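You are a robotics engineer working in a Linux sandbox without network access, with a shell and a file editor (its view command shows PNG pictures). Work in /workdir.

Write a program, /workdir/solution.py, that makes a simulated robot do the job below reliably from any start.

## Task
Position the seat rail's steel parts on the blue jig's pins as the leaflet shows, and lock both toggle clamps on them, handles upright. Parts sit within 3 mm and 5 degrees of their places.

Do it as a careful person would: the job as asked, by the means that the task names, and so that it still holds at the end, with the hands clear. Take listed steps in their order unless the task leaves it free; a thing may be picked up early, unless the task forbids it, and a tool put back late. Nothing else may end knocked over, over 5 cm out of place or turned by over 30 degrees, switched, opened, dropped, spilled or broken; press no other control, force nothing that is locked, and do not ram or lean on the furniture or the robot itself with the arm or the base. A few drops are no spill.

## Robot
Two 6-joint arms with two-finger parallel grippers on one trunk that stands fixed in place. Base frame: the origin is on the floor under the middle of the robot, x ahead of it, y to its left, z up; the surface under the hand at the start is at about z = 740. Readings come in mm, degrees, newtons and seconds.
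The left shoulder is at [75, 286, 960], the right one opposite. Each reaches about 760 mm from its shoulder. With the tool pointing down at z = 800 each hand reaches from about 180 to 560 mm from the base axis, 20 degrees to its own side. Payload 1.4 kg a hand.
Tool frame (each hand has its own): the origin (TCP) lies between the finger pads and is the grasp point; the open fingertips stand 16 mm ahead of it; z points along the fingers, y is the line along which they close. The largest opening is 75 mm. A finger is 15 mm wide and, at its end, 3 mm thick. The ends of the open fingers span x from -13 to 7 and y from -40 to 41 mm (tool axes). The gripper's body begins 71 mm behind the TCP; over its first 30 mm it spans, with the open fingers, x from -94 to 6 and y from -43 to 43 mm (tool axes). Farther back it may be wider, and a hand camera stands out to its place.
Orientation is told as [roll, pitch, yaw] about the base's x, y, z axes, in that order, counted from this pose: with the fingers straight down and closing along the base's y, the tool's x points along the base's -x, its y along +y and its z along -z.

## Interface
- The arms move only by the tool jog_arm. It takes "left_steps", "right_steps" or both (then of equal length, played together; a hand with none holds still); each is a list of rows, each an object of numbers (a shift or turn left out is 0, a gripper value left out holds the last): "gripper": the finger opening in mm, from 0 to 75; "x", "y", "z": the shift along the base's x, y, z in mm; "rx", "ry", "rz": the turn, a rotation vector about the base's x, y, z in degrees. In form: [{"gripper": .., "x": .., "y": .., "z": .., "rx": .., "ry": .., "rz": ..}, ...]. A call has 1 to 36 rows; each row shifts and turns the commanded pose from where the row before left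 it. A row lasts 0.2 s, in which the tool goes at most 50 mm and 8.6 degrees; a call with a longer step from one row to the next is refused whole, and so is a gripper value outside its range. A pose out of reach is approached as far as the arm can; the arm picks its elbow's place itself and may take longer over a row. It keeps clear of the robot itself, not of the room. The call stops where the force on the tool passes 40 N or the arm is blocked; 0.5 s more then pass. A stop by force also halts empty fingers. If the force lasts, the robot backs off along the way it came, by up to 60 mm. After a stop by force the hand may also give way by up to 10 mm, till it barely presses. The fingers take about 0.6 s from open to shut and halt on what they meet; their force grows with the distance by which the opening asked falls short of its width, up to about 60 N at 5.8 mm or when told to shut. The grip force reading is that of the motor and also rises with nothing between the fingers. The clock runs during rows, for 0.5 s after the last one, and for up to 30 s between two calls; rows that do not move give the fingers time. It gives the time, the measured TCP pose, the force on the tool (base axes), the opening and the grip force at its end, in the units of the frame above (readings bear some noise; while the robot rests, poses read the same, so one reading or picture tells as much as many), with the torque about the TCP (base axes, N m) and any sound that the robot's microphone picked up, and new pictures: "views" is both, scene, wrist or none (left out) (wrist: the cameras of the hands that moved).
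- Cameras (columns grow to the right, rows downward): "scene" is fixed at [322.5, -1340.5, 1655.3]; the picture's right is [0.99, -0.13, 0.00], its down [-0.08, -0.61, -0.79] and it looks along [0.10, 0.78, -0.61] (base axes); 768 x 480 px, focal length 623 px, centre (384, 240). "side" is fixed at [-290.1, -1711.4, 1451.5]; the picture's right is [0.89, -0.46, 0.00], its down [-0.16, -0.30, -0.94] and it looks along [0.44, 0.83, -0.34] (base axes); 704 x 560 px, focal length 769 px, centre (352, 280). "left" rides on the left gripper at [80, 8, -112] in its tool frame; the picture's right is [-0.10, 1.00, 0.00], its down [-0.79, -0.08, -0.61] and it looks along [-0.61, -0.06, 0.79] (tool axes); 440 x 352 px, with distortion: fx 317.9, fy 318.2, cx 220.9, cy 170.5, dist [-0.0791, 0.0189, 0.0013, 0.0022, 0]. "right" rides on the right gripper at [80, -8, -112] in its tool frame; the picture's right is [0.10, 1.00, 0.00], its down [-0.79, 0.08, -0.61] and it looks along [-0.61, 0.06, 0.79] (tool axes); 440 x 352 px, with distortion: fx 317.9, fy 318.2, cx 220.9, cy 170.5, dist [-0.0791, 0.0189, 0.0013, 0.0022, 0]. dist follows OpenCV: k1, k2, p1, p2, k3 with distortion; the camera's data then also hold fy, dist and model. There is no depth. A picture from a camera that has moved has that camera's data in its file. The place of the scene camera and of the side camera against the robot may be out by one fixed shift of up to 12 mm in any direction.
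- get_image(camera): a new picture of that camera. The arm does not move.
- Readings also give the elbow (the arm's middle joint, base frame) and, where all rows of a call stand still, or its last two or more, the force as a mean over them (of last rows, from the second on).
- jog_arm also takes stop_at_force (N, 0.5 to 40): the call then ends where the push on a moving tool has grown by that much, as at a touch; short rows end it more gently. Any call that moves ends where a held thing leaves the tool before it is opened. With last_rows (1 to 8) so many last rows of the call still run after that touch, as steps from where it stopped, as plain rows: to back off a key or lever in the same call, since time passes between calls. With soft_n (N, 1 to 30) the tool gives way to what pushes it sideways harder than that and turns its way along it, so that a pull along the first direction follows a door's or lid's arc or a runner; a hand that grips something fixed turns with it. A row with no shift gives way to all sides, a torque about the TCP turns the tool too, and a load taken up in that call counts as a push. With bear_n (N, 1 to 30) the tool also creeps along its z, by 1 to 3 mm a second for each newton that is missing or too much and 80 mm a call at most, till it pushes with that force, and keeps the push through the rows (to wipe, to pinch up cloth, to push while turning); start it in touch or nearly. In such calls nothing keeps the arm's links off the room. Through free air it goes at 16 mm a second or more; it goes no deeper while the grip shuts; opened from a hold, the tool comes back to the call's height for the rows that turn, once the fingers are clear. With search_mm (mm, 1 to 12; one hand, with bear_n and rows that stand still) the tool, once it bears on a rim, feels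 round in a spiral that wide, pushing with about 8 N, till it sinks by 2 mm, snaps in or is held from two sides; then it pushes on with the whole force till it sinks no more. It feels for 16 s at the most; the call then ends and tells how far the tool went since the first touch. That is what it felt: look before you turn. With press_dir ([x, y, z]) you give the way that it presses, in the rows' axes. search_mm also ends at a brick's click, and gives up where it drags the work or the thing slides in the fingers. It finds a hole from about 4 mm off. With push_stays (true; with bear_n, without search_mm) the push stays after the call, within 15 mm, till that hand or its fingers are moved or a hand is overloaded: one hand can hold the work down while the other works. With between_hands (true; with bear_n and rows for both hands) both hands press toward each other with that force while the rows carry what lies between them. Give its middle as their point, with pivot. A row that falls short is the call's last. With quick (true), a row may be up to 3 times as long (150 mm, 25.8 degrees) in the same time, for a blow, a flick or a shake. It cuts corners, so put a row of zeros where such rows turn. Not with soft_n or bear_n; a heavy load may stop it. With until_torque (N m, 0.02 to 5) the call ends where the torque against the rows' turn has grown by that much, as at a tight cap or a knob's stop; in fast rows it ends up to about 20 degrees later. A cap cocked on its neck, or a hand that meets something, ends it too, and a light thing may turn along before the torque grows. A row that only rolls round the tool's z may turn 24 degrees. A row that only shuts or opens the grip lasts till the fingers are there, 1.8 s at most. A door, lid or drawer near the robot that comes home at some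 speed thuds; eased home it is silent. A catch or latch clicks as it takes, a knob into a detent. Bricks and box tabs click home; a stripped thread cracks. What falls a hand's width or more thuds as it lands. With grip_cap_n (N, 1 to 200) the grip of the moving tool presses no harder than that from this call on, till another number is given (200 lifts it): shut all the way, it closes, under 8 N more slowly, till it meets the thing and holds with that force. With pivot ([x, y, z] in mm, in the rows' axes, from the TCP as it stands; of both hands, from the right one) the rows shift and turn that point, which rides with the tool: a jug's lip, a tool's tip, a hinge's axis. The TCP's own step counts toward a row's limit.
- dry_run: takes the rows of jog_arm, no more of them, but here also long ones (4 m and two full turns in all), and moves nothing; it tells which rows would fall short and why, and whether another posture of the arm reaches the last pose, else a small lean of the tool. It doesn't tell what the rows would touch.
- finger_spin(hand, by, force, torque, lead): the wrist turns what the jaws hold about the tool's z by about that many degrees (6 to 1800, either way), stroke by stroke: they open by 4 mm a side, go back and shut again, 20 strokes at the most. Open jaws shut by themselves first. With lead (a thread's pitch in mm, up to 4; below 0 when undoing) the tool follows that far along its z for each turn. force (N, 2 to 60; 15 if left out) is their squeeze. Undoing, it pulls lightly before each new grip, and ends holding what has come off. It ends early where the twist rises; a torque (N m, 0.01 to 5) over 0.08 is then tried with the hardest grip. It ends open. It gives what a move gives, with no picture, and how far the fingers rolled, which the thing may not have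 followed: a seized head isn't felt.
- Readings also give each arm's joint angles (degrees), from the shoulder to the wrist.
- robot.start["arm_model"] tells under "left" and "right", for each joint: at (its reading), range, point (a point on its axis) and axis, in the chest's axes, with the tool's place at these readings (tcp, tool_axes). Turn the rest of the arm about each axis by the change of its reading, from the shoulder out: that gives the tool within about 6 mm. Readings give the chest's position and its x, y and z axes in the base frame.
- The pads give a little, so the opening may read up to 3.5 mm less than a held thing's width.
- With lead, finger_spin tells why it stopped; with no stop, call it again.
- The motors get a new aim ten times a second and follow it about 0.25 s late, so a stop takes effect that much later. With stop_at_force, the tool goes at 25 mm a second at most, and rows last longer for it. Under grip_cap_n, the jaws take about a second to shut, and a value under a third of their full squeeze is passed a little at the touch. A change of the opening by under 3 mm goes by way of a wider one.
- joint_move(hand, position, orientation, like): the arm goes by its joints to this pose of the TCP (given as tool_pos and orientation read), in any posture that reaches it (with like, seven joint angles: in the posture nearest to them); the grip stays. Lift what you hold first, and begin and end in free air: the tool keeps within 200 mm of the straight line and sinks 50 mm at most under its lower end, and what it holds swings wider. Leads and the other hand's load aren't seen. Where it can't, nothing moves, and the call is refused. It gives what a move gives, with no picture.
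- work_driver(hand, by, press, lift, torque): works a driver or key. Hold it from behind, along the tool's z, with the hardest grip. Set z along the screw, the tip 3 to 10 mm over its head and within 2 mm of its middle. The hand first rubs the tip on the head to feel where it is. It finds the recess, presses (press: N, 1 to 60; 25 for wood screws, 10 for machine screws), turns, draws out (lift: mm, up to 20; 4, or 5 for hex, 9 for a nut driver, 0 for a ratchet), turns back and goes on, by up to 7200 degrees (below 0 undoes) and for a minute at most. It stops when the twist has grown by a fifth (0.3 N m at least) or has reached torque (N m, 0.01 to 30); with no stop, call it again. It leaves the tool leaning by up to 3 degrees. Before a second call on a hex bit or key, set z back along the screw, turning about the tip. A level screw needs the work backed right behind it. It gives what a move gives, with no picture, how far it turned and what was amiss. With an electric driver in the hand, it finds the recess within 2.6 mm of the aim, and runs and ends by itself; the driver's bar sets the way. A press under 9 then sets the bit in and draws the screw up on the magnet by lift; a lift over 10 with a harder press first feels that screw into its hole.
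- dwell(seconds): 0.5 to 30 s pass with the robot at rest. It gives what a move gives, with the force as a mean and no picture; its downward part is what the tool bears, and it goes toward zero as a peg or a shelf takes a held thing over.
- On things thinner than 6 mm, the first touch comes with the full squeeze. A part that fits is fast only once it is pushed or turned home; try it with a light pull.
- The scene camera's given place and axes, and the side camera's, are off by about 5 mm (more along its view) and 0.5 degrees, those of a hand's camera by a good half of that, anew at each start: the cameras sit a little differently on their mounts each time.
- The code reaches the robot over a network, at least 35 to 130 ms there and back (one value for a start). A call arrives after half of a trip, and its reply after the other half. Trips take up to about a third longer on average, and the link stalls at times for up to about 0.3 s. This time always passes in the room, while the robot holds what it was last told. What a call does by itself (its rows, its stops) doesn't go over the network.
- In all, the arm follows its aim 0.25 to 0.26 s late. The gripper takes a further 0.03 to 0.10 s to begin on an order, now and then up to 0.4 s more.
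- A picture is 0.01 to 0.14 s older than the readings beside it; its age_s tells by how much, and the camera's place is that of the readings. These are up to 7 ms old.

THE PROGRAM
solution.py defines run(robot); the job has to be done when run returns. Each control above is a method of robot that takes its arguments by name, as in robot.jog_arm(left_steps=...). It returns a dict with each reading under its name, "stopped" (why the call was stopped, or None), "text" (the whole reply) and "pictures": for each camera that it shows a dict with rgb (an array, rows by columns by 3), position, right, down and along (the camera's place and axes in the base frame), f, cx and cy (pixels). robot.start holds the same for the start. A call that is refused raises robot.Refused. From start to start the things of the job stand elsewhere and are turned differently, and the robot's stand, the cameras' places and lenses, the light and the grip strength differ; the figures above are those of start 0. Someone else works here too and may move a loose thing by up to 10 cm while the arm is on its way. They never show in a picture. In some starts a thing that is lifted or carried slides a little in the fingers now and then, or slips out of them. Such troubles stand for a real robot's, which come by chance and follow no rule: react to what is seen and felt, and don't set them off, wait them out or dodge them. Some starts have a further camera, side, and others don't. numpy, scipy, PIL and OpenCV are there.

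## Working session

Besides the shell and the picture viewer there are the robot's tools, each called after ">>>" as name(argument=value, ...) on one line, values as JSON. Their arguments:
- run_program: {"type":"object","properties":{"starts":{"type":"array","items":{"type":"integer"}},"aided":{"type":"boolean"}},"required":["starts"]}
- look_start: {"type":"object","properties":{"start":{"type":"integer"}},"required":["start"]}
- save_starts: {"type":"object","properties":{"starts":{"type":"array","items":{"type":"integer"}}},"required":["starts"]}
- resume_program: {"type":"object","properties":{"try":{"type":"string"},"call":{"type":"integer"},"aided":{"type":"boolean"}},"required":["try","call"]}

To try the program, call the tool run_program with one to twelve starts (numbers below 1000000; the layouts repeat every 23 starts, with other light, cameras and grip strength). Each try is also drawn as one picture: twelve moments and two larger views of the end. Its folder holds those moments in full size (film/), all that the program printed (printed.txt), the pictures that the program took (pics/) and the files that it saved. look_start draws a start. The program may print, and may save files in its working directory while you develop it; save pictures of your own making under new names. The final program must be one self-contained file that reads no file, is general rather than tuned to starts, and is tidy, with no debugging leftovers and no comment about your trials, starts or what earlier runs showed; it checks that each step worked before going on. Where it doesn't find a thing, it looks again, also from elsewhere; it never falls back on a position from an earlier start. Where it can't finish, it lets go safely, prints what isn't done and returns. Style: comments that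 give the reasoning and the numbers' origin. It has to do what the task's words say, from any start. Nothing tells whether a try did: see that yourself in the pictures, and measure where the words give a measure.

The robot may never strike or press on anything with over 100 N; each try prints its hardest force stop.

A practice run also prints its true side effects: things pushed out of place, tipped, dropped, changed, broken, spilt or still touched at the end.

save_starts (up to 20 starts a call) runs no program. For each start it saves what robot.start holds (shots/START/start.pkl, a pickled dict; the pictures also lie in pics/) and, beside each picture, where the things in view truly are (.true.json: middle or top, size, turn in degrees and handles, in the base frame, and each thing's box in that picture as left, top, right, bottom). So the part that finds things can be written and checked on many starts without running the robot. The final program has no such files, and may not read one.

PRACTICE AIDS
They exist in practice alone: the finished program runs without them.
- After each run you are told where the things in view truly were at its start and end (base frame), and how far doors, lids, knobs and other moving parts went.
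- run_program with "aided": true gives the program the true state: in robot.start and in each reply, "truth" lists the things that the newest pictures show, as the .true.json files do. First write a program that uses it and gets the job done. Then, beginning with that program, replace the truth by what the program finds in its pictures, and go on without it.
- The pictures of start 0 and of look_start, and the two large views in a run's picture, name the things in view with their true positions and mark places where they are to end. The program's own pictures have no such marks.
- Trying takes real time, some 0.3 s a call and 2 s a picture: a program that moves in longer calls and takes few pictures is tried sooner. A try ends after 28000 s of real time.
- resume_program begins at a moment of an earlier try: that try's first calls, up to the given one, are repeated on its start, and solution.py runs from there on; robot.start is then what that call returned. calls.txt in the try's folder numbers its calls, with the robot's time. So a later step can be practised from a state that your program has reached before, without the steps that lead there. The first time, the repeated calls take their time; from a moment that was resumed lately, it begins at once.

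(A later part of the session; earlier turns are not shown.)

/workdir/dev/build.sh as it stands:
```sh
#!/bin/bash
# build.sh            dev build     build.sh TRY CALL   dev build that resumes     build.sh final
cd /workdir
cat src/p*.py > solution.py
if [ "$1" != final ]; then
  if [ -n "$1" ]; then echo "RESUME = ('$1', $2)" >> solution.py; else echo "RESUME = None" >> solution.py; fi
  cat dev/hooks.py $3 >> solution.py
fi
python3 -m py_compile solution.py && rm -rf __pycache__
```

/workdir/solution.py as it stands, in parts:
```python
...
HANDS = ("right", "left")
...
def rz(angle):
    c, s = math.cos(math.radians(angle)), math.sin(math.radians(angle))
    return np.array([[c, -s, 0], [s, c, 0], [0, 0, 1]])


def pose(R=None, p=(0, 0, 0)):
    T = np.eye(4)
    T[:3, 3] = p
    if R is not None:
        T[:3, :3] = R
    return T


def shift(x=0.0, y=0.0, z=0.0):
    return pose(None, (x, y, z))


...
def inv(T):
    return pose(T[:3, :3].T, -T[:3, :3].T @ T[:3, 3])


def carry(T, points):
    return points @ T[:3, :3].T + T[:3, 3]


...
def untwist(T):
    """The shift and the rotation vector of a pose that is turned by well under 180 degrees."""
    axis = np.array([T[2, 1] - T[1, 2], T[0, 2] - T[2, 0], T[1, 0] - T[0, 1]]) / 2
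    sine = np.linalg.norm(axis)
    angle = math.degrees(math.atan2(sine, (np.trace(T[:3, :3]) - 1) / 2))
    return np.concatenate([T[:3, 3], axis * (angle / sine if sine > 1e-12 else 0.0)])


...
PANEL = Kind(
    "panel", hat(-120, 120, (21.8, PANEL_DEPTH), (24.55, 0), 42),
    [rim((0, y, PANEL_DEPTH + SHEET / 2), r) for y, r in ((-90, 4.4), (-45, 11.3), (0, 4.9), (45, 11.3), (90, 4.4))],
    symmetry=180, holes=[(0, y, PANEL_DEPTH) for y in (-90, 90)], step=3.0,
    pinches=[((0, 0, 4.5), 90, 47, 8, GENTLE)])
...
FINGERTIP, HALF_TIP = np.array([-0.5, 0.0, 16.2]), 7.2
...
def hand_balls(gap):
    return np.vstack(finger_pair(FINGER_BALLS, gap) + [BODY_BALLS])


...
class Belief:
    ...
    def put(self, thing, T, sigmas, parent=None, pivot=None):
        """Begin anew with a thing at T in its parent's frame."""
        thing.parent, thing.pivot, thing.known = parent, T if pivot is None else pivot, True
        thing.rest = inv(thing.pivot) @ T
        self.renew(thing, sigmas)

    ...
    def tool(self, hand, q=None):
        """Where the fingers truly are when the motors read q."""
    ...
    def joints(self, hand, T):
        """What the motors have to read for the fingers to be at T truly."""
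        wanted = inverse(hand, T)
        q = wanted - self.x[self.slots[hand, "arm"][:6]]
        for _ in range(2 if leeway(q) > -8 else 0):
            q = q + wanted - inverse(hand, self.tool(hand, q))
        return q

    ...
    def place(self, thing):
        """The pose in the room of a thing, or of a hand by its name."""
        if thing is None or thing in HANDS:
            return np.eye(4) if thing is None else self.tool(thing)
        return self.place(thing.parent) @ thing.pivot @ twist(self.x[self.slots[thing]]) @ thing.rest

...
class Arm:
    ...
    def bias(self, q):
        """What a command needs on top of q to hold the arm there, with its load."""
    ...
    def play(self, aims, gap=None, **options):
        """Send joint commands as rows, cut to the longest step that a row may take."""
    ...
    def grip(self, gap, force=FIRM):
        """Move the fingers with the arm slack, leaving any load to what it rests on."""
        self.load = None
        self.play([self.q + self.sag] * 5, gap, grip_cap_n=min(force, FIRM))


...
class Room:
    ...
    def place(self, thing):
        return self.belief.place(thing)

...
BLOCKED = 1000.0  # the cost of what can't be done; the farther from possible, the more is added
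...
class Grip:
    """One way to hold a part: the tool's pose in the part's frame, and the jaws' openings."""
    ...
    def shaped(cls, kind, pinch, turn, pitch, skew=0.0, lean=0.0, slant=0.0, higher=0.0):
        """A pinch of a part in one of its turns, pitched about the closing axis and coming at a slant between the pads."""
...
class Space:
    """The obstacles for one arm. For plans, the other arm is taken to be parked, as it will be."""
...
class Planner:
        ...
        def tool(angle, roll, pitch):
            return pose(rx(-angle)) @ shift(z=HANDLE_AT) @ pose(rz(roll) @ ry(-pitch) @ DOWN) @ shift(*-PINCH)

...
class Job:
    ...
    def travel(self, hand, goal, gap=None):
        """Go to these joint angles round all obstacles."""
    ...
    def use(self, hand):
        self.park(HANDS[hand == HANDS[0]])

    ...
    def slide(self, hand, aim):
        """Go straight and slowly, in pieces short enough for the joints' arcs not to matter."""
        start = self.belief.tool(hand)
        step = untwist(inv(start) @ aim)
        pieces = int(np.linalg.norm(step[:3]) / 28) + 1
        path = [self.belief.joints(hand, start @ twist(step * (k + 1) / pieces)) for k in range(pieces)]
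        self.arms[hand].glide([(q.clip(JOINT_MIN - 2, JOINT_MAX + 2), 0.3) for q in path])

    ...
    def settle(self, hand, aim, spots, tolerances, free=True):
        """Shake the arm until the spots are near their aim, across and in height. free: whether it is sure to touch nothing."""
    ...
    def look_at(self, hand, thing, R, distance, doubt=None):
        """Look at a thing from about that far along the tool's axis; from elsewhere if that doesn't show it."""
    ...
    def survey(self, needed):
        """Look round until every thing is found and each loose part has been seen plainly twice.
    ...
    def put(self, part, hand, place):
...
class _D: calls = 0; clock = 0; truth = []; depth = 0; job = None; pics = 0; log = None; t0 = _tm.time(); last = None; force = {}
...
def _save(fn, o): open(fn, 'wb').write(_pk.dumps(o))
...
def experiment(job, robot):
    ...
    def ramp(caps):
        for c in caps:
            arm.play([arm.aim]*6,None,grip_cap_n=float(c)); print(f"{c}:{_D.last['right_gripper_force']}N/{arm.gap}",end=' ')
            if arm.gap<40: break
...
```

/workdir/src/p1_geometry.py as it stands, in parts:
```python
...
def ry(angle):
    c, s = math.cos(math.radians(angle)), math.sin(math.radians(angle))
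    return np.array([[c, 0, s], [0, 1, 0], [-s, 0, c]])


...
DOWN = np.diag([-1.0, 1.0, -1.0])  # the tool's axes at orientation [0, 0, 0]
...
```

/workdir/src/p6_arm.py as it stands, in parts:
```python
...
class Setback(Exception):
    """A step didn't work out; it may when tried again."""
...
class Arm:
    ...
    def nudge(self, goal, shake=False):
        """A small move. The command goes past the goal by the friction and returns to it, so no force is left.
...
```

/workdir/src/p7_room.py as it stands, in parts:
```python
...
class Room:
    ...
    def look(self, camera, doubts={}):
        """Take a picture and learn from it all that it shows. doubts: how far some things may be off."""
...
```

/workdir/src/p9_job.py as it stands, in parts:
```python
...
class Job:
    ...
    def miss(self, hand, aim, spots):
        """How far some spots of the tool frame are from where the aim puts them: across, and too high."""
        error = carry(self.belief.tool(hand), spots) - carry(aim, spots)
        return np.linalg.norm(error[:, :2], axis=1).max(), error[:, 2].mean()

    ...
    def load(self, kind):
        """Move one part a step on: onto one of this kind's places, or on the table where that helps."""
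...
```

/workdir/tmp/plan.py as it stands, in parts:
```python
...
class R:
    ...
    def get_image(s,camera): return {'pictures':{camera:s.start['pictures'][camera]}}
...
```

>>> resume_program(try="027_start26", call=202, aided=true)

```text
start 26: the program crashed; ended at 821 s after 39 calls; force stops 0; side effects: none; picture: runs/031_start26/film.png
truly, at the start (base frame, mm): deep rail channel middle [313.0, 16.0, 753.0], turned -91.0 degrees; shallow closing panel middle [319.0, -491.0, 748.0], turned -91.0 degrees; dark bulkhead middle [376.0, -215.0, 751.0], turned -139.0 degrees; weld nut middle [285.0, -310.0, 745.0], turned -166.0 degrees; seat bracket middle [596.0, 82.0, 759.0], turned 61.0 degrees; dark bulkhead middle [266.0, -196.0, 751.0], turned 35.0 degrees; weld nut middle [400.0, 31.0, 745.0], turned -17.0 degrees; seat bracket middle [460.0, -486.0, 759.0], turned -63.0 degrees; belt bracket middle [355.0, -324.0, 757.0], turned -69.0 degrees; yellow toggle clamp arm middle [482.0, -359.0, 891.0], turned to 88.0 degrees (shut -3.0, open 91.0); red toggle clamp arm middle [482.0, -40.0, 891.0], turned to 88.0 degrees (shut -3.0, open 91.0); red toggle clamp middle [482.0, 23.0, 851.0], turned to 88.0 degrees (shut 0.0, open 88.0); yellow toggle clamp middle [482.0, -423.0, 851.0], turned to 88.0 degrees (shut 0.0, open 88.0); leaflet middle [717.0, -317.0, 873.0], turned -93.0 degrees
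truly, at the end (base frame, mm): deep rail channel middle [482.0, -200.0, 787.0], turned -90.0 degrees; shallow closing panel middle [330.0, -499.0, 748.0], turned -90.0 degrees; dark bulkhead middle [482.0, -247.0, 787.0], turned -90.0 degrees; weld nut middle [482.0, -155.0, 782.0], turned 90.0 degrees; seat bracket middle [596.0, 82.0, 759.0], turned 61.0 degrees; dark bulkhead middle [482.0, -152.0, 787.0], turned 90.0 degrees; weld nut middle [482.0, -245.0, 782.0], turned 152.0 degrees; seat bracket middle [460.0, -486.0, 759.0], turned -63.0 degrees; belt bracket middle [355.0, -324.0, 757.0], turned -69.0 degrees; yellow toggle clamp middle [482.0, -423.0, 851.0], turned to 88.0 degrees (shut 0.0, open 88.0); yellow toggle clamp arm middle [482.0, -359.0, 891.0], turned to 88.0 degrees (shut -3.0, open 91.0); leaflet middle [717.0, -317.0, 873.0], turned -93.0 degrees
truly, parts that move: yellow toggle clamp arm turns from -3 (shut) to 91 (open) degrees: 88 at the start, 88 to 88 on the way, 88 at the end; red toggle clamp arm turns from -3 (shut) to 91 (open) degrees: 88 at the start, 88 to 88 on the way, 88 at the end; red toggle clamp turns from 0 (shut) to 88 (open) degrees: 88 at the start, 88 to 88 on the way, 88 at the end; yellow toggle clamp turns from 0 (shut) to 88 (open) degrees: 88 at the start, 88 to 88 on the way, 88 at the end
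rest 47.7 47.7 47.7 47.7 47.7 47.7 47.7 47.7 
repicked 23 48.1: 18:22.4N/48.1 15:17.6N/48.1 12:12.2N/48.2 10:12.3N/48.2 8:12.7N/48.2 SLIP 28.4 Traceback (most recent call last):
  File "<frozen runpy>", line 203, in _run_module_as_main
  File "<frozen runpy>", line 88, in _run_code
  File "solution.py", line 2066, in run
    if 'experiment' in globals(): _D.job = job; return experiment(job, robot)
                                                       ~~~~~~~~~~^^^^^^^^^^^^
  File "solution.py", line 2099, in experiment
    attempt(rest); attempt(lambda: ramp((18,15,12,10,8,7,6,5,4,3,2,1))); attempt(lambda: ramp((28,33,38,43,48,53,58,200)))
                   ~~~~~~~^^^^^^^^^^^^^^^^^^^^^^^^^^^^^^^^^^^^^^^^^^^^^
  File "solution.py", line 2087, in attempt
    repick(cap)
    ~~~~~~^^^^^
  File "solution.py", line 2082, in repick
    arm.grip(0,cap); arm.load=PANEL.weight,np.array([0,0,10.]); job.slide(hand,shift(z=22)@belief.tool(hand))
                                                                ~~~~~~~~~^^^^^^^^^^^^^^^^^^^^^^^^^^^^^^^^^^^^
  File "solution.py", line 2003, in g
    try: r = f(s, *a, **k)
             ~^^^^^^^^^^^^
  File "solution.py", line 1653, in slide
    self.arms[hand].glide([(q.clip(JOINT_MIN - 2, JOINT_MAX + 2), 0.3) for q in path])
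    ~~~~~~~~~~~~~~~~~~~~~^^^^^^^^^^^^^^^^^^^^^^^^^^^^^^^^^^^^^^^^^^^^^^^^^^^^^^^^^^^^^
  File "solution.py", line 948, in glide
    self.play(aims + [aims[-1], aims[-1], q + self.bias(q)], gap)
    ~~~~~~~~~^^^^^^^^^^^^^^^^^^^^^^^^^^^^^^^^^^^^^^^^^^^^^^^^^^^^
  File "solution.py", line 929, in play
    raise (Slip if "left the tool" in reply["stopped"] else Setback)(reply["stopped"])
<run_path>.Slip: stopped in row 9 (right hand): the held thing left the tool; the commanded pose is now the measured one
```

```bash
cd /workdir && cat > tmp/x6.py <<'EOF'
TRIALS=[(f,0,4.5,o) for f in (200,38,23) for o in (0,10,-10,20,-20,30,-30)]+[(f,0,h,o) for h in (2,8) for f in (200,23) for o in (0,15)]+[(f,p,3,o) for p in (-30,-12,12,35) for f in (200,23) for o in (0,-8,8,-16)]
def experiment(job, robot):
    room, belief = job.room, job.belief
    job.survey([PANEL]); part=next(p for p in room.parts if p.kind is PANEL)
    sps={h:Space(room,h,skip=[part]) for h in HANDS}
    def mk(flip,p,h,o):
        g=Grip.shaped(PANEL,((0,0,h),90+flip,47,8,23),np.eye(4),p)
        low=np.array([6.7 if p>0 else -7.7 if p<0 else -0.5,0,16.2])
        X=(pose(rz(90+flip))[:3,0]); now=carry(g.pose,low)@X
        return shift(*X*(o-now))@g.pose
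    cost=lambda hand,flip,p,h=4.5,o=0: sps[hand].cost([shift(z=z)@room.place(part)@mk(flip,p,h,o) for z in (0,60)],hand_balls(61))
    hand,flip=min(((h,f) for h in HANDS for f in (0,180)),key=lambda a:cost(*a,0)); arm=job.arms[hand]
    job.use(hand); job.look_at(hand,part,(room.place(part)@mk(flip,0,4.5,0))[:3,:3],105)
    def tr():
        t=robot.get_image(camera=hand)['truth']; t=t['things'] if isinstance(t,dict) else t
        return next((x for x in t if 'panel' in x['name']),None)
    t0=tr(); P0=room.place(part)
    job.travel(hand,belief.joints(hand,shift(z=35)@P0@mk(flip,0,4.5,0)),61); res=[]
    for n,(f,p,h,o) in enumerate(TRIALS):
        if cost(hand,flip,p,h,o)>=BLOCKED: continue
        aim=lambda z: shift(z=z)@room.place(part)@mk(flip,p,h,o)
        out=dict(f=f,p=p,h=h,o=o,stage='come')
        try:
            job.slide(hand,aim(18))
            if n%4==0: job.settle(hand,aim(18),FINGERTIP[None],(2,3))
            job.slide(hand,aim(6)); job.settle(hand,aim(0),FINGERTIP[None],(1.5,1.0),free=False)
            out['miss']=untwist(inv(aim(0))@belief.tool(hand))[:3].round(1).tolist(); z0=belief.tool(hand)[2,3]
            arm.grip(0,f); out['gap']=[arm.gap]; out['F']=_D.last[hand+'_gripper_force']; out['rose']=round(belief.tool(hand)[2,3]-z0,1); out['stage']='lift'
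            arm.load=PANEL.weight,np.array([0,0,10.]); T=belief.tool(hand)
            job.slide(hand,shift(z=22)@T); out['gap'].append(arm.gap); out['stage']='jerk'
            q=arm.q.copy(); up=belief.joints(hand,shift(z=55)@T); b=arm.bias(q)
            arm.play([up+b,up+b,q+b,q+b,up+b,q+b,q+b+(0,0,0,4,0,0),q+b-(0,0,0,4,0,0),q+b+(0,0,0,0,4,0),q+b-(0,0,0,0,4,0),q+b,q+b]); out['gap'].append(arm.gap)
            t=tr(); out['tilt']=t and t['tilt']; out['sank']=t and round(belief.tool(hand)[2,3]-z0-(t['centre'][2]-t0['centre'][2]),1); out['stage']='held'
            job.slide(hand,shift(z=1)@T)
        except Setback as e: out['why']=str(e)[:60]
        try:
            arm.grip(61); job.slide(hand,shift(z=20)@belief.tool(hand))
        except Setback: pass
        res.append(out); _save('res.pkl',res)
        t=tr()
        if t is None or t['tilt']>2: print('ended',n,t); break
        d=(t['yaw']-t0['yaw']+90)%180-90
        belief.put(part,shift(*(np.array(t['centre'])-t0['centre'])*(1,1,0))@P0@pose(rz(d)),[.1]*6)
EOF
dev/build.sh "" "" tmp/x6.py; grep -n "^RESUME" solution.py
```

```text
1967:RESUME = None
```

>>> run_program(starts=[10,26,7,15,19,11], aided=true)

```text
start 10: the program ran to its end; ended at 1384 s after 518 calls; force stops 0; side effects: none; picture: runs/032_start10/film.png
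truly, at the start (base frame, mm): deep rail channel middle [358.0, 92.0, 753.0], turned 75.0 degrees; shallow closing panel middle [286.0, -630.0, 748.0], turned 85.0 degrees; dark bulkhead middle [274.0, -382.0, 751.0], turned -86.0 degrees; weld nut middle [203.0, -7.0, 745.0], turned -28.0 degrees; seat bracket middle [617.0, -13.0, 759.0], turned 42.0 degrees; dark bulkhead middle [284.0, -241.0, 751.0], turned 48.0 degrees; weld nut middle [201.0, -197.0, 745.0], turned -141.0 degrees; seat bracket middle [392.0, -548.0, 759.0], turned 116.0 degrees; belt bracket middle [268.0, -165.0, 757.0], turned -166.0 degrees; yellow toggle clamp arm middle [432.0, -409.0, 891.0], turned to 88.0 degrees (shut -3.0, open 91.0); yellow toggle clamp middle [432.0, -473.0, 851.0], turned to 88.0 degrees (shut 0.0, open 88.0); red toggle clamp arm middle [432.0, -90.0, 891.0], turned to 88.0 degrees (shut -3.0, open 91.0); red toggle clamp middle [432.0, -27.0, 851.0], turned to 88.0 degrees (shut 0.0, open 88.0)
truly, at the end (base frame, mm): deep rail channel middle [358.0, 92.0, 753.0], turned 75.0 degrees; shallow closing panel middle [282.0, -762.0, 748.0], turned 85.0 degrees; dark bulkhead middle [274.0, -382.0, 751.0], turned -86.0 degrees; weld nut middle [203.0, -7.0, 745.0], turned -28.0 degrees; seat bracket middle [617.0, -13.0, 759.0], turned 42.0 degrees; dark bulkhead middle [284.0, -241.0, 751.0], turned 48.0 degrees; weld nut middle [201.0, -197.0, 745.0], turned -141.0 degrees; seat bracket middle [392.0, -548.0, 759.0], turned 116.0 degrees; belt bracket middle [268.0, -165.0, 757.0], turned -166.0 degrees; yellow toggle clamp middle [432.0, -473.0, 851.0], turned to 88.0 degrees (shut 0.0, open 88.0); yellow toggle clamp arm middle [432.0, -409.0, 891.0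], turned to 88.0 degrees (shut -3.0, open 91.0)
truly, parts that move: yellow toggle clamp arm turns from -3 (shut) to 91 (open) degrees: 88 at the start, 88 to 88 on the way, 88 at the end; yellow toggle clamp turns from 0 (shut) to 88 (open) degrees: 88 at the start, 88 to 88 on the way, 88 at the end; red toggle clamp arm turns from -3 (shut) to 91 (open) degrees: 88 at the start, 88 to 88 on the way, 88 at the end; red toggle clamp turns from 0 (shut) to 88 (open) degrees: 88 at the start, 88 to 88 on the way, 88 at the end

start 26: the program ran to its end; ended at 1669 s after 702 calls; force stops 0; side effects: none; picture: runs/032_start26/film.png
truly, at the start (base frame, mm): deep rail channel middle [313.0, 16.0, 753.0], turned -91.0 degrees; shallow closing panel middle [319.0, -491.0, 748.0], turned -91.0 degrees; dark bulkhead middle [376.0, -215.0, 751.0], turned -139.0 degrees; weld nut middle [285.0, -310.0, 745.0], turned -166.0 degrees; seat bracket middle [596.0, 82.0, 759.0], turned 61.0 degrees; dark bulkhead middle [266.0, -196.0, 751.0], turned 35.0 degrees; weld nut middle [400.0, 31.0, 745.0], turned -17.0 degrees; seat bracket middle [460.0, -486.0, 759.0], turned -63.0 degrees; belt bracket middle [355.0, -324.0, 757.0], turned -69.0 degrees; yellow toggle clamp arm middle [482.0, -359.0, 891.0], turned to 88.0 degrees (shut -3.0, open 91.0); red toggle clamp arm middle [482.0, -40.0, 891.0], turned to 88.0 degrees (shut -3.0, open 91.0); red toggle clamp middle [482.0, 23.0, 851.0], turned to 88.0 degrees (shut 0.0, open 88.0); yellow toggle clamp middle [482.0, -423.0, 851.0], turned to 88.0 degrees (shut 0.0, open 88.0); leaflet middle [717.0, -317.0, 873.0], turned -93.0 degrees
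truly, at the end (base frame, mm): deep rail channel middle [313.0, 16.0, 753.0], turned -91.0 degrees; shallow closing panel middle [444.0, -557.0, 748.0], turned -83.0 degrees; dark bulkhead middle [376.0, -215.0, 751.0], turned -139.0 degrees; weld nut middle [285.0, -310.0, 745.0], turned -166.0 degrees; seat bracket middle [596.0, 82.0, 759.0], turned 61.0 degrees; dark bulkhead middle [266.0, -196.0, 751.0], turned 35.0 degrees; weld nut middle [400.0, 31.0, 745.0], turned -17.0 degrees; seat bracket middle [505.0, -488.0, 759.0], turned -83.0 degrees; belt bracket middle [355.0, -324.0, 757.0], turned -69.0 degrees; yellow toggle clamp middle [482.0, -423.0, 851.0], turned to 88.0 degrees (shut 0.0, open 88.0); yellow toggle clamp arm middle [482.0, -359.0, 891.0], turned to 88.0 degrees (shut -3.0, open 91.0); leaflet middle [717.0, -317.0, 873.0], turned -93.0 degrees
truly, parts that move: yellow toggle clamp arm turns from -3 (shut) to 91 (open) degrees: 88 at the start, 88 to 88 on the way, 88 at the end; red toggle clamp arm turns from -3 (shut) to 91 (open) degrees: 88 at the start, 88 to 88 on the way, 88 at the end; red toggle clamp turns from 0 (shut) to 88 (open) degrees: 88 at the start, 88 to 88 on the way, 88 at the end; yellow toggle clamp turns from 0 (shut) to 88 (open) degrees: 88 at the start, 88 to 88 on the way, 88 at the end

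start 7: the program ran to its end; ended at 1901 s after 690 calls; force stops 0; side effects: none; picture: runs/032_start7/film.png
truly, at the start (base frame, mm): deep rail channel middle [338.0, 121.0, 753.0], turned 91.0 degrees; shallow closing panel middle [354.0, -471.0, 748.0], turned -96.0 degrees; dark bulkhead middle [399.0, -106.0, 751.0], turned -39.0 degrees; weld nut middle [677.0, -421.0, 745.0], turned -1.0 degrees; seat bracket middle [457.0, 56.0, 759.0], turned 4.0 degrees; dark bulkhead middle [472.0, 148.0, 751.0], turned -52.0 degrees; weld nut middle [441.0, -348.0, 745.0], turned -113.0 degrees; seat bracket middle [639.0, -483.0, 759.0], turned 82.0 degrees; belt bracket middle [390.0, -214.0, 757.0], turned -153.0 degrees; yellow toggle clamp arm middle [532.0, -359.0, 891.0], turned to 88.0 degrees (shut -3.0, open 91.0); red toggle clamp arm middle [532.0, -40.0, 891.0], turned to 88.0 degrees (shut -3.0, open 91.0); red toggle clamp middle [532.0, 24.0, 851.0], turned to 88.0 degrees (shut 0.0, open 88.0); yellow toggle clamp middle [532.0, -423.0, 851.0], turned to 88.0 degrees (shut 0.0, open 88.0)
truly, at the end (base frame, mm): deep rail channel middle [338.0, 121.0, 753.0], turned 91.0 degrees; shallow closing panel middle [434.0, -567.0, 748.0], turned -100.0 degrees; dark bulkhead middle [399.0, -106.0, 751.0], turned -39.0 degrees; weld nut middle [677.0, -421.0, 745.0], turned -1.0 degrees; seat bracket middle [457.0, 56.0, 759.0], turned 4.0 degrees; dark bulkhead middle [472.0, 148.0, 751.0], turned -52.0 degrees; weld nut middle [441.0, -348.0, 745.0], turned -113.0 degrees; seat bracket middle [639.0, -483.0, 759.0], turned 82.0 degrees; belt bracket middle [390.0, -214.0, 757.0], turned -153.0 degrees; yellow toggle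 clamp middle [532.0, -423.0, 851.0], turned to 88.0 degrees (shut 0.0, open 88.0); yellow toggle clamp arm middle [532.0, -359.0, 891.0], turned to 88.0 degrees (shut -3.0, open 91.0)
truly, parts that move: yellow toggle clamp arm turns from -3 (shut) to 91 (open) degrees: 88 at the start, 88 to 88 on the way, 88 at the end; red toggle clamp arm turns from -3 (shut) to 91 (open) degrees: 88 at the start, 88 to 88 on the way, 88 at the end; red toggle clamp turns from 0 (shut) to 88 (open) degrees: 88 at the start, 88 to 88 on the way, 88 at the end; yellow toggle clamp turns from 0 (shut) to 88 (open) degrees: 88 at the start, 88 to 88 on the way, 88 at the end

start 15: the program ran to its end; ended at 662 s after 269 calls; force stops 0; side effects: none; picture: runs/032_start15/film.png
truly, at the start (base frame, mm): deep rail channel middle [316.0, 59.0, 753.0], turned -92.0 degrees; shallow closing panel middle [324.0, -494.0, 748.0], turned -82.0 degrees; dark bulkhead middle [340.0, -134.0, 751.0], turned -58.0 degrees; weld nut middle [438.0, 41.0, 745.0], turned 97.0 degrees; seat bracket middle [501.0, 199.0, 759.0], turned 133.0 degrees; dark bulkhead middle [417.0, 116.0, 751.0], turned -124.0 degrees; weld nut middle [233.0, 25.0, 745.0], turned -144.0 degrees; seat bracket middle [452.0, -535.0, 759.0], turned -77.0 degrees; belt bracket middle [343.0, -300.0, 757.0], turned 74.0 degrees; yellow toggle clamp arm middle [482.0, -359.0, 891.0], turned to 88.0 degrees (shut -3.0, open 91.0); red toggle clamp arm middle [482.0, -41.0, 891.0], turned to 88.0 degrees (shut -3.0, open 91.0); yellow toggle clamp middle [482.0, -423.0, 851.0], turned to 88.0 degrees (shut 0.0, open 88.0); red toggle clamp middle [482.0, 23.0, 851.0], turned to 88.0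 degrees (shut 0.0, open 88.0)
truly, at the end (base frame, mm): deep rail channel middle [316.0, 59.0, 753.0], turned -92.0 degrees; shallow closing panel middle [385.0, -524.0, 754.0], turned -84.0 degrees; dark bulkhead middle [340.0, -134.0, 751.0], turned -58.0 degrees; weld nut middle [438.0, 41.0, 745.0], turned 97.0 degrees; seat bracket middle [501.0, 199.0, 759.0], turned 133.0 degrees; dark bulkhead middle [417.0, 116.0, 751.0], turned -124.0 degrees; weld nut middle [233.0, 25.0, 745.0], turned -144.0 degrees; seat bracket middle [453.0, -535.0, 759.0], turned -78.0 degrees; belt bracket middle [343.0, -300.0, 757.0], turned 74.0 degrees; yellow toggle clamp middle [482.0, -423.0, 851.0], turned to 88.0 degrees (shut 0.0, open 88.0); yellow toggle clamp arm middle [482.0, -359.0, 891.0], turned to 88.0 degrees (shut -3.0, open 91.0)
truly, parts that move: yellow toggle clamp arm turns from -3 (shut) to 91 (open) degrees: 88 at the start, 88 to 88 on the way, 88 at the end; red toggle clamp arm turns from -3 (shut) to 91 (open) degrees: 88 at the start, 88 to 88 on the way, 88 at the end; yellow toggle clamp turns from 0 (shut) to 88 (open) degrees: 88 at the start, 88 to 88 on the way, 88 at the end; red toggle clamp turns from 0 (shut) to 88 (open) degrees: 88 at the start, 88 to 88 on the way, 88 at the end
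ended 19 {'name': 'shallow closing panel', 'centre': [385.0, -524.0, 754.0], 'size': [240.0, 84.0, 16.0], 'yaw': -84.0, 'tilt': 9, 'foot_top_z': [740.0, 768.0]}

start 19: the program ran to its end; ended at 2048 s after 717 calls; force stops 0; side effects: none; picture: runs/032_start19/film.png
truly, at the start (base frame, mm): deep rail channel middle [351.0, 122.0, 753.0], turned -3.0 degrees; shallow closing panel middle [395.0, -522.0, 748.0], turned 68.0 degrees; dark bulkhead middle [602.0, 111.0, 751.0], turned 71.0 degrees; weld nut middle [376.0, -71.0, 745.0], turned 105.0 degrees; seat bracket middle [464.0, 240.0, 759.0], turned -133.0 degrees; dark bulkhead middle [279.0, -179.0, 751.0], turned 112.0 degrees; weld nut middle [268.0, -3.0, 745.0], turned -24.0 degrees; seat bracket middle [572.0, -515.0, 759.0], turned 161.0 degrees; belt bracket middle [315.0, -345.0, 757.0], turned 157.0 degrees; red toggle clamp middle [482.0, 73.0, 851.0], turned to 88.0 degrees (shut 0.0, open 88.0); red toggle clamp arm middle [482.0, 9.0, 891.0], turned to 88.0 degrees (shut -3.0, open 91.0); yellow toggle clamp arm middle [482.0, -309.0, 891.0], turned to 88.0 degrees (shut -3.0, open 91.0); yellow toggle clamp middle [482.0, -373.0, 851.0], turned to 88.0 degrees (shut 0.0, open 88.0)
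truly, at the end (base frame, mm): deep rail channel middle [351.0, 122.0, 753.0], turned -3.0 degrees; shallow closing panel middle [471.0, -544.0, 748.0], turned 69.0 degrees; dark bulkhead middle [602.0, 111.0, 751.0], turned 71.0 degrees; weld nut middle [376.0, -71.0, 745.0], turned 105.0 degrees; seat bracket middle [464.0, 240.0, 759.0], turned -133.0 degrees; dark bulkhead middle [279.0, -179.0, 751.0], turned 112.0 degrees; weld nut middle [268.0, -3.0, 745.0], turned -24.0 degrees; seat bracket middle [572.0, -515.0, 759.0], turned 161.0 degrees; belt bracket middle [315.0, -345.0, 757.0], turned 157.0 degrees; yellow toggle clamp middle [482.0, -373.0, 851.0], turned to 88.0 degrees (shut 0.0, open 88.0); yellow toggle clamp arm middle [482.0, -309.0, 891.0], turned to 88.0 degrees (shut -3.0, open 91.0); leaflet middle [755.0, -180.0, 873.0], turned -79.0 degrees
truly, parts that move: red toggle clamp turns from 0 (shut) to 88 (open) degrees: 88 at the start, 88 to 88 on the way, 88 at the end; red toggle clamp arm turns from -3 (shut) to 91 (open) degrees: 88 at the start, 88 to 88 on the way, 88 at the end; yellow toggle clamp arm turns from -3 (shut) to 91 (open) degrees: 88 at the start, 88 to 88 on the way, 88 at the end; yellow toggle clamp turns from 0 (shut) to 88 (open) degrees: 88 at the start, 88 to 88 on the way, 88 at the end

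start 11: the program ran to its end; ended at 741 s after 290 calls; force stops 0; side effects: none; picture: runs/032_start11/film.png
truly, at the start (base frame, mm): deep rail channel middle [380.0, 66.0, 753.0], turned 95.0 degrees; shallow closing panel middle [425.0, -539.0, 748.0], turned 99.0 degrees; dark bulkhead middle [496.0, 72.0, 751.0], turned -108.0 degrees; weld nut middle [570.0, 47.0, 745.0], turned 77.0 degrees; seat bracket middle [541.0, 162.0, 759.0], turned -140.0 degrees; dark bulkhead middle [336.0, -165.0, 751.0], turned 26.0 degrees; weld nut middle [417.0, -177.0, 745.0], turned 81.0 degrees; seat bracket middle [545.0, -551.0, 759.0], turned -57.0 degrees; belt bracket middle [413.0, -251.0, 757.0], turned 41.0 degrees; yellow toggle clamp middle [532.0, -423.0, 851.0], turned to 88.0 degrees (shut 0.0, open 88.0); yellow toggle clamp arm middle [532.0, -359.0, 891.0], turned to 88.0 degrees (shut -3.0, open 91.0)
truly, at the end (base frame, mm): deep rail channel middle [380.0, 66.0, 753.0], turned 95.0 degrees; shallow closing panel middle [474.0, -555.0, 754.0], turned 111.0 degrees; dark bulkhead middle [496.0, 72.0, 751.0], turned -108.0 degrees; weld nut middle [570.0, 47.0, 745.0], turned 77.0 degrees; seat bracket middle [541.0, 162.0, 759.0], turned -140.0 degrees; dark bulkhead middle [336.0, -165.0, 751.0], turned 26.0 degrees; weld nut middle [417.0, -177.0, 745.0], turned 81.0 degrees; seat bracket middle [546.0, -551.0, 759.0], turned -58.0 degrees; belt bracket middle [413.0, -251.0, 757.0], turned 41.0 degrees; yellow toggle clamp middle [532.0, -423.0, 851.0], turned to 88.0 degrees (shut 0.0, open 88.0); yellow toggle clamp arm middle [532.0, -359.0, 891.0], turned to 88.0 degrees (shut -3.0, open 91.0); leaflet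 middle [716.0, -150.0, 873.0], turned -88.0 degrees
truly, parts that move: yellow toggle clamp turns from 0 (shut) to 88 (open) degrees: 88 at the start, 88 to 88 on the way, 88 at the end; yellow toggle clamp arm turns from -3 (shut) to 91 (open) degrees: 88 at the start, 88 to 88 on the way, 88 at the end; red toggle clamp arm turns from -3 (shut) to 91 (open) degrees: 88 at the start, 88 to 88 on the way, 88 at the end; red toggle clamp turns from 0 (shut) to 88 (open) degrees: 88 at the start, 88 to 88 on the way, 88 at the end
ended 20 {'name': 'shallow closing panel', 'centre': [474.0, -555.0, 754.0], 'size': [240.0, 84.0, 16.0], 'yaw': 111.0, 'tilt': 9, 'foot_top_z': [740.0, 768.0]}
```

```bash
cd /workdir; cat > tmp/t1.py <<'EOF'
import pickle,glob,sys,collections
R={f.split('/')[1][9:]:pickle.load(open(f,'rb')) for f in sorted(glob.glob(f'runs/{sys.argv[1]}_*/res.pkl'))}
keys=[]
for r in R.values():
    for o in r:
        k=(o['f'],o['p'],o['h'],o['o'])
        if k not in keys: keys.append(k)
print(' '*18,*[f'{s:22s}' for s in R])
for k in keys:
    row=[]
    for r in R.values():
        os=[o for o in r if (o['f'],o['p'],o['h'],o['o'])==k]
        if not os: row.append(' '*22); continue
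        o=os[0]; g=o.get('gap',[0])
        row.append(f"{o['stage'].upper() if o['stage']!='held' else 'ok':4s} {g[0]:.1f}" + (f" {g[-1]-g[0]:+.1f} s{o['sank']:.0f} t{o['tilt']}" if o['stage']=='held' and o['sank'] is not None else ''))
    print(f'{str(k):18s}',*[f'{x:22s}' for x in row])
EOF
python3 tmp/t1.py 032
```

```text
                   10                     11                     15                     19                     26                     7                     
(200, 0, 4.5, 0)   COME 0.0               ok   48.1 +0.0 s0 t2   ok   48.0 +0.0 s0 t3   ok   48.0 +0.0 s-0 t3  JERK 47.6              COME 0.0              
(200, 0, 4.5, 10)  LIFT 48.3              ok   48.0 +0.0 s0 t2   ok   48.1 +0.0 s0 t2   ok   48.1 +0.0 s-0 t3  JERK 47.5              ok   48.3 +0.0 s-0 t3 
(200, 0, 4.5, -10) LIFT 48.0              ok   47.9 +0.0 s-0 t2  ok   47.9 +0.0 s0 t2   ok   48.3 +0.0 s-0 t2  JERK 47.9              ok   48.2 +0.0 s-1 t2 
(200, 0, 4.5, 20)  LIFT 48.1              ok   48.4 -1.2 s8 t12  ok   48.0 +0.1 s1 t3   ok   48.2 +0.0 s-0 t3  JERK 48.0              ok   48.5 -1.0 s7 t13 
(200, 0, 4.5, -20) LIFT 48.5              ok   48.1 -1.0 s7 t11  ok   48.1 +0.0 s-0 t2  LIFT 48.0              JERK 47.3              ok   48.3 -0.2 s0 t2  
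(200, 0, 4.5, 30)  LIFT 48.0              ok   48.2 -1.1 s8 t8   ok   48.2 -0.8 s8 t11  ok   48.1 -0.8 s9 t13  LIFT 47.5              ok   48.3 -0.9 s9 t13 
(200, 0, 4.5, -30) LIFT 48.0              ok   48.3 -1.0 s8 t11  ok   47.9 -0.7 s8 t11  ok   48.0 +0.0 s0 t2   ok   47.8 -4.6 s15 t8  ok   47.9 -0.4 s9 t13 
(38, 0, 4.5, 0)    ok   48.2 -0.8 s2 t1   ok   48.0 +0.0 s0 t1   ok   48.0 +0.0 s-0 t2  ok   48.5 +0.0 s-0 t2  ok   47.7 +0.0 s-0 t3  ok   48.0 +0.0 s-0 t2 
(38, 0, 4.5, 10)   JERK 48.2              ok   47.3 -0.5 s6 t8   ok   48.5 +0.0 s-0 t3  ok   48.4 +0.0 s-0 t2  JERK 47.8              ok   48.5 +0.0 s0 t3  
(38, 0, 4.5, -10)  LIFT 48.3              ok   48.2 -0.1 s0 t1   ok   48.2 +0.0 s-0 t2  ok   48.5 -0.1 s-0 t2  JERK 47.9              ok   48.3 +0.0 s0 t2  
(38, 0, 4.5, 20)   JERK 48.4              ok   48.2 -1.1 s7 t7   ok   48.4 -0.8 s6 t11  ok   48.4 -1.1 s8 t13  JERK 48.1              ok   48.2 -0.7 s8 t14 
(38, 0, 4.5, -20)  LIFT 48.4              ok   47.7 -0.9 s7 t11  ok   48.0 -1.1 s6 t11  ok   48.4 +0.0 s0 t2   JERK 48.0              ok   48.5 +0.0 s0 t2  
(38, 0, 4.5, 30)   JERK 48.4              ok   48.3 -1.4 s8 t9   ok   48.3 -1.1 s9 t13  ok   48.4 -0.7 s8 t11  JERK 47.8              ok   48.0 -0.9 s9 t10 
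(38, 0, 4.5, -30)  LIFT 48.4              ok   48.5 -1.0 s8 t10  ok   48.3 -1.0 s8 t11  ok   48.5 -0.6 s7 t12  JERK 47.8              ok   48.2 -0.8 s8 t12 
(23, 0, 4.5, 0)    ok   48.1 +0.0 s0 t2   ok   48.6 +0.0 s0 t2   ok   48.5 +0.0 s-1 t2  LIFT 48.5              ok   48.2 -0.2 s1 t3   ok   48.7 +0.0 s-0 t2 
(23, 0, 4.5, 10)   LIFT 48.3              LIFT 48.2              ok   48.2 +0.0 s0 t3   ok   48.8 +0.0 s0 t2   LIFT 48.4              ok   48.8 +0.0 s-0 t3 
(23, 0, 4.5, -10)  LIFT 48.8              ok   48.4 +0.0 s1 t1   ok   48.4 +0.1 s-1 t2  ok   48.5 +0.0 s-0 t2  LIFT 47.9              ok   48.7 +0.0 s0 t2  
(23, 0, 4.5, 20)   LIFT 48.8              JERK 46.7              ok   48.2 -1.3 s8 t13  COME 0.0               LIFT 48.6              ok   48.8 -1.4 s7 t12 
(23, 0, 4.5, -20)  LIFT 48.7              ok   48.1 -1.6 s9 t11  ok   48.2 -1.0 s7 t12  ok   48.5 -0.9 s7 t12  LIFT 48.1              ok   48.7 -1.1 s7 t14 
(23, 0, 4.5, -30)  LIFT 48.7              ok   48.4 -1.7 s11 t11                        ok   48.8 -1.1 s9 t13  JERK 48.1              ok   48.5 -0.8 s8 t10 
(200, 0, 2, 0)     COME 0.0                                                             COME 0.0               LIFT 48.1              COME 0.0              
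(200, 0, 2, 15)    COME 0.0                                                             COME 0.0               COME 0.0               COME 0.0              
(23, 0, 2, 0)      COME 0.0                                                             COME 0.0               COME 0.0               COME 0.0              
(23, 0, 2, 15)     COME 0.0                                                             COME 0.0               COME 0.0               COME 0.0              
(200, 0, 8, 0)     LIFT 46.1                                                            ok   47.5 +0.0 s-0 t3  JERK 46.6              ok   46.7 +0.0 s0 t2  
(200, 0, 8, 15)    LIFT 47.3                                                            ok   47.2 +0.0 s-0 t2  JERK 46.7              ok   47.4 +0.0 s0 t2  
(23, 0, 8, 0)      ok   47.1 +0.0 s0 t1                                                 ok   47.8 +0.0 s-0 t2  ok   47.0 +0.0 s-1 t3  ok   48.1 +0.0 s-1 t2 
(200, 12, 3, 0)    COME 0.0                                                             COME 0.0               LIFT 47.8              COME 0.0              
(200, 12, 3, -8)   LIFT 48.1                                                            COME 0.0               LIFT 47.7              COME 0.0              
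(200, 12, 3, 8)    COME 0.0                                                             COME 0.0               JERK 47.5              COME 0.0              
(200, 12, 3, -16)  COME 0.0                                                                                    LIFT 47.6              COME 0.0              
(23, 12, 3, 0)     LIFT 48.5                                                            COME 0.0               LIFT 48.4              ok   48.4 +0.0 s0 t2  
(23, 12, 3, -8)    COME 0.0                                                             COME 0.0               LIFT 48.3              COME 0.0              
(23, 12, 3, 8)     COME 0.0                                                             COME 0.0               LIFT 48.2              COME 0.0              
(23, 12, 3, -16)   LIFT 48.4                                                                                   LIFT 48.4              ok   48.3 -1.0 s5 t13 
(200, 35, 3, 0)    LIFT 48.1                                                            COME 0.0               LIFT 47.7              ok   48.1 +0.0 s0 t3  
(200, 35, 3, -8)   LIFT 48.0                                                            COME 0.0               LIFT 47.6              ok   47.9 +0.0 s-0 t3 
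(200, 35, 3, 8)    LIFT 48.0                                                            COME 0.0               LIFT 48.2              ok   47.9 +0.0 s-0 t3 
(200, 35, 3, -16)  LIFT 48.1                                                            COME 0.0               LIFT 47.7              ok   48.0 +0.0 s0 t2  
(23, 35, 3, 0)     LIFT 48.2                                                            COME 0.0               LIFT 48.1              ok   48.3 +0.0 s0 t3  
(23, 35, 3, -8)    LIFT 48.2                                                            COME 0.0               LIFT 48.3              ok   48.0 +0.0 s-0 t3 
(23, 35, 3, 8)     LIFT 48.4                                                            COME 0.0               LIFT 48.4              ok   48.3 -0.9 s5 t13 
(23, 35, 3, -16)   LIFT 48.5                                                            COME 0.0               LIFT 47.7              ok   48.5 -1.1 s5 t13 
(23, 0, 4.5, 30)                                                 ok   48.2 -1.0 s8 t11  ok   48.7 -1.0 s8 t11  LIFT 48.4              ok   48.5 -1.1 s9 t12 
(23, 0, 8, 15)                                                                          ok   46.8 -2.3 s10 t11 LIFT 47.0              ok   47.4 -1.5 s7 t13 
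(200, -30, 3, 0)                                                                        COME 0.0               LIFT 47.5                                    
(200, -30, 3, -8)                                                                       COME 0.0               LIFT 47.3                                    
(200, -30, 3, 8)                                                                        ok   47.9 +0.0 s-0 t1  LIFT 47.8                                    
(200, -30, 3, -16)                                                                      COME 0.0               LIFT 47.9                                    
(23, -30, 3, 0)                                                                         COME 0.0               LIFT 48.5                                    
(23, -30, 3, -8)                                                                        COME 0.0               LIFT 48.1                                    
(23, -30, 3, 8)                                                                         ok   48.5 +0.0 s0 t2   LIFT 48.1                                    
(23, -30, 3, -16)                                                                       ok   48.1 -0.3 s5 t12  LIFT 48.1                                    
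(200, -12, 3, 0)                                                                        COME 0.0               LIFT 47.8              COME 0.0              
(200, -12, 3, -8)                                                                       COME 0.0               LIFT 47.5              COME 0.0              
(200, -12, 3, 8)                                                                        COME 0.0               LIFT 47.9              COME 0.0              
(200, -12, 3, -16)                                                                      COME 0.0               ok   48.1 -4.6 s13 t10 COME 0.0              
(23, -12, 3, 0)                                                                         COME 0.0               LIFT 47.9              COME 0.0              
(23, -12, 3, -8)                                                                        COME 0.0               LIFT 48.4              COME 0.0              
(23, -12, 3, 8)                                                                         COME 0.0               LIFT 48.1              COME 0.0              
(23, -12, 3, -16)                                                                       COME 0.0               LIFT 47.9              COME 0.0              
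```

```bash
cd /workdir && cat > tmp/x7.py <<'EOF'
TRIALS=[(200,'A',3,0),(200,'A',4,0)]+[(f,'E',l,o) for o in (0,12) for l in (6,9,3) for f in (200,35,20)]+[(f,'E',6,o) for o in (-12,22,-22) for f in (200,35)]
def experiment(job, robot):
    room, belief = job.room, job.belief
    job.survey([PANEL]); part=next(p for p in room.parts if p.kind is PANEL)
    sps={h:Space(room,h,skip=[part]) for h in HANDS}
    def mk(flip,p,h,o):
        if p=='A': return shift(0,0,15.4-h)@pose(rz(flipA)@DOWN)@shift(*-(FINGERTIP-(h/2,0,0)))
        w=24.55-(0.3+66*math.sin(math.radians(h))-1.6)*0.225
        return shift((42-w)/2,o,0.3+33*math.sin(math.radians(h)))@pose(ry(h)@rz(90+flip)@DOWN)@shift(*-FINGERTIP)
    cost=lambda hand,flip,p,h=6,o=0: sps[hand].cost([shift(z=z)@room.place(part)@mk(flip,p,h,o) for z in (4,60)],hand_balls(75))
    hand,flip=min(((h,f) for h in HANDS for f in (0,180)),key=lambda a:cost(*a,'E')); arm=job.arms[hand]
    flipA=0; c0=cost(hand,0,'A',3); flipA=180; flipA=180*(cost(hand,0,'A',3)<c0)
    job.use(hand); job.look_at(hand,part,(room.place(part)@mk(flip,'A',3,0))[:3,:3],105)
    def tr():
        t=robot.get_image(camera=hand)['truth']; t=t['things'] if isinstance(t,dict) else t
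        return next((x for x in t if 'panel' in x['name']),None)
    t0=tr(); P0=room.place(part); res=[]; was=None
    for n,(f,p,h,o) in enumerate(TRIALS):
        if cost(hand,flip,p,h,o)>=BLOCKED: continue
        aim=lambda z: shift(z=z)@room.place(part)@mk(flip,p,h,o)
        out=dict(f=f,p=p,h=h,o=o,stage='come')
        try:
            if p!=was or p=='A' or n%4==0:
                job.look_at(hand,part,aim(0)[:3,:3],105); job.travel(hand,belief.joints(hand,aim(35)),75); room.look(hand); was=p
                t0,P1=tr(),room.place(part)
            job.slide(hand,aim(18)); job.settle(hand,aim(18),FINGERTIP[None],(1,3) if p=='A' else (2,3))
            job.slide(hand,aim(7)); out['high']=[]
            for push in (0,2,4): arm.nudge(belief.joints(hand,aim(-push*(p=='E'))),shake=True); out['high'].append(round(job.miss(hand,aim(0),FINGERTIP[None])[1],1))
            out['miss']=untwist(inv(aim(0))@belief.tool(hand)).round(1).tolist(); z0=belief.tool(hand)[2,3]
            arm.play([arm.aim]*5,0,grip_cap_n=f); out['gap']=[arm.gap]; out['F']=_D.last[hand+'_gripper_force']; out['rose']=round(belief.tool(hand)[2,3]-z0,1); out['stage']='lift'
            if arm.gap<50: raise Setback('miss')
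            arm.load=PANEL.weight,np.array([0,0,10.]); T=belief.tool(hand)
            job.slide(hand,shift(z=22)@T); out['gap'].append(arm.gap); out['stage']='jerk'
            q=arm.q.copy(); up=belief.joints(hand,shift(z=55)@T); b=arm.bias(q)
            for k in range(2): arm.play([up+b,up+b,q+b,q+b,up+b,q+b,q+b+(0,0,0,4,0,0),q+b-(0,0,0,4,0,0),q+b+(0,0,0,0,4,0),q+b-(0,0,0,0,4,0),q+b,q+b]); out['gap'].append(arm.gap)
            t=tr(); out['tilt']=t and t['tilt']; out['sank']=t and round(belief.tool(hand)[2,3]-z0-(t['centre'][2]-t0['centre'][2]),1); out['stage']='held'
            job.slide(hand,shift(z=12)@P0@mk(flip,p,h,o)); job.slide(hand,shift(z=1)@P0@mk(flip,p,h,o))
        except Setback as e: out['why']=str(e)[:60]
        try:
            arm.grip(75); job.slide(hand,shift(z=25)@belief.tool(hand))
        except Setback: pass
        res.append(out); _save('res.pkl',res)
        t=tr()
        if t is None or t['tilt']>2: print('ended',n,t); break
        d=(t['yaw']-t0['yaw']+90)%180-90
        belief.put(part,shift(*(np.array(t['centre'])-t0['centre'])*(1,1,0))@P1@pose(rz(d)),[1,1,.3,.1,.1,1])
EOF
dev/build.sh "" "" tmp/x7.py
```

```text
(no output)
```

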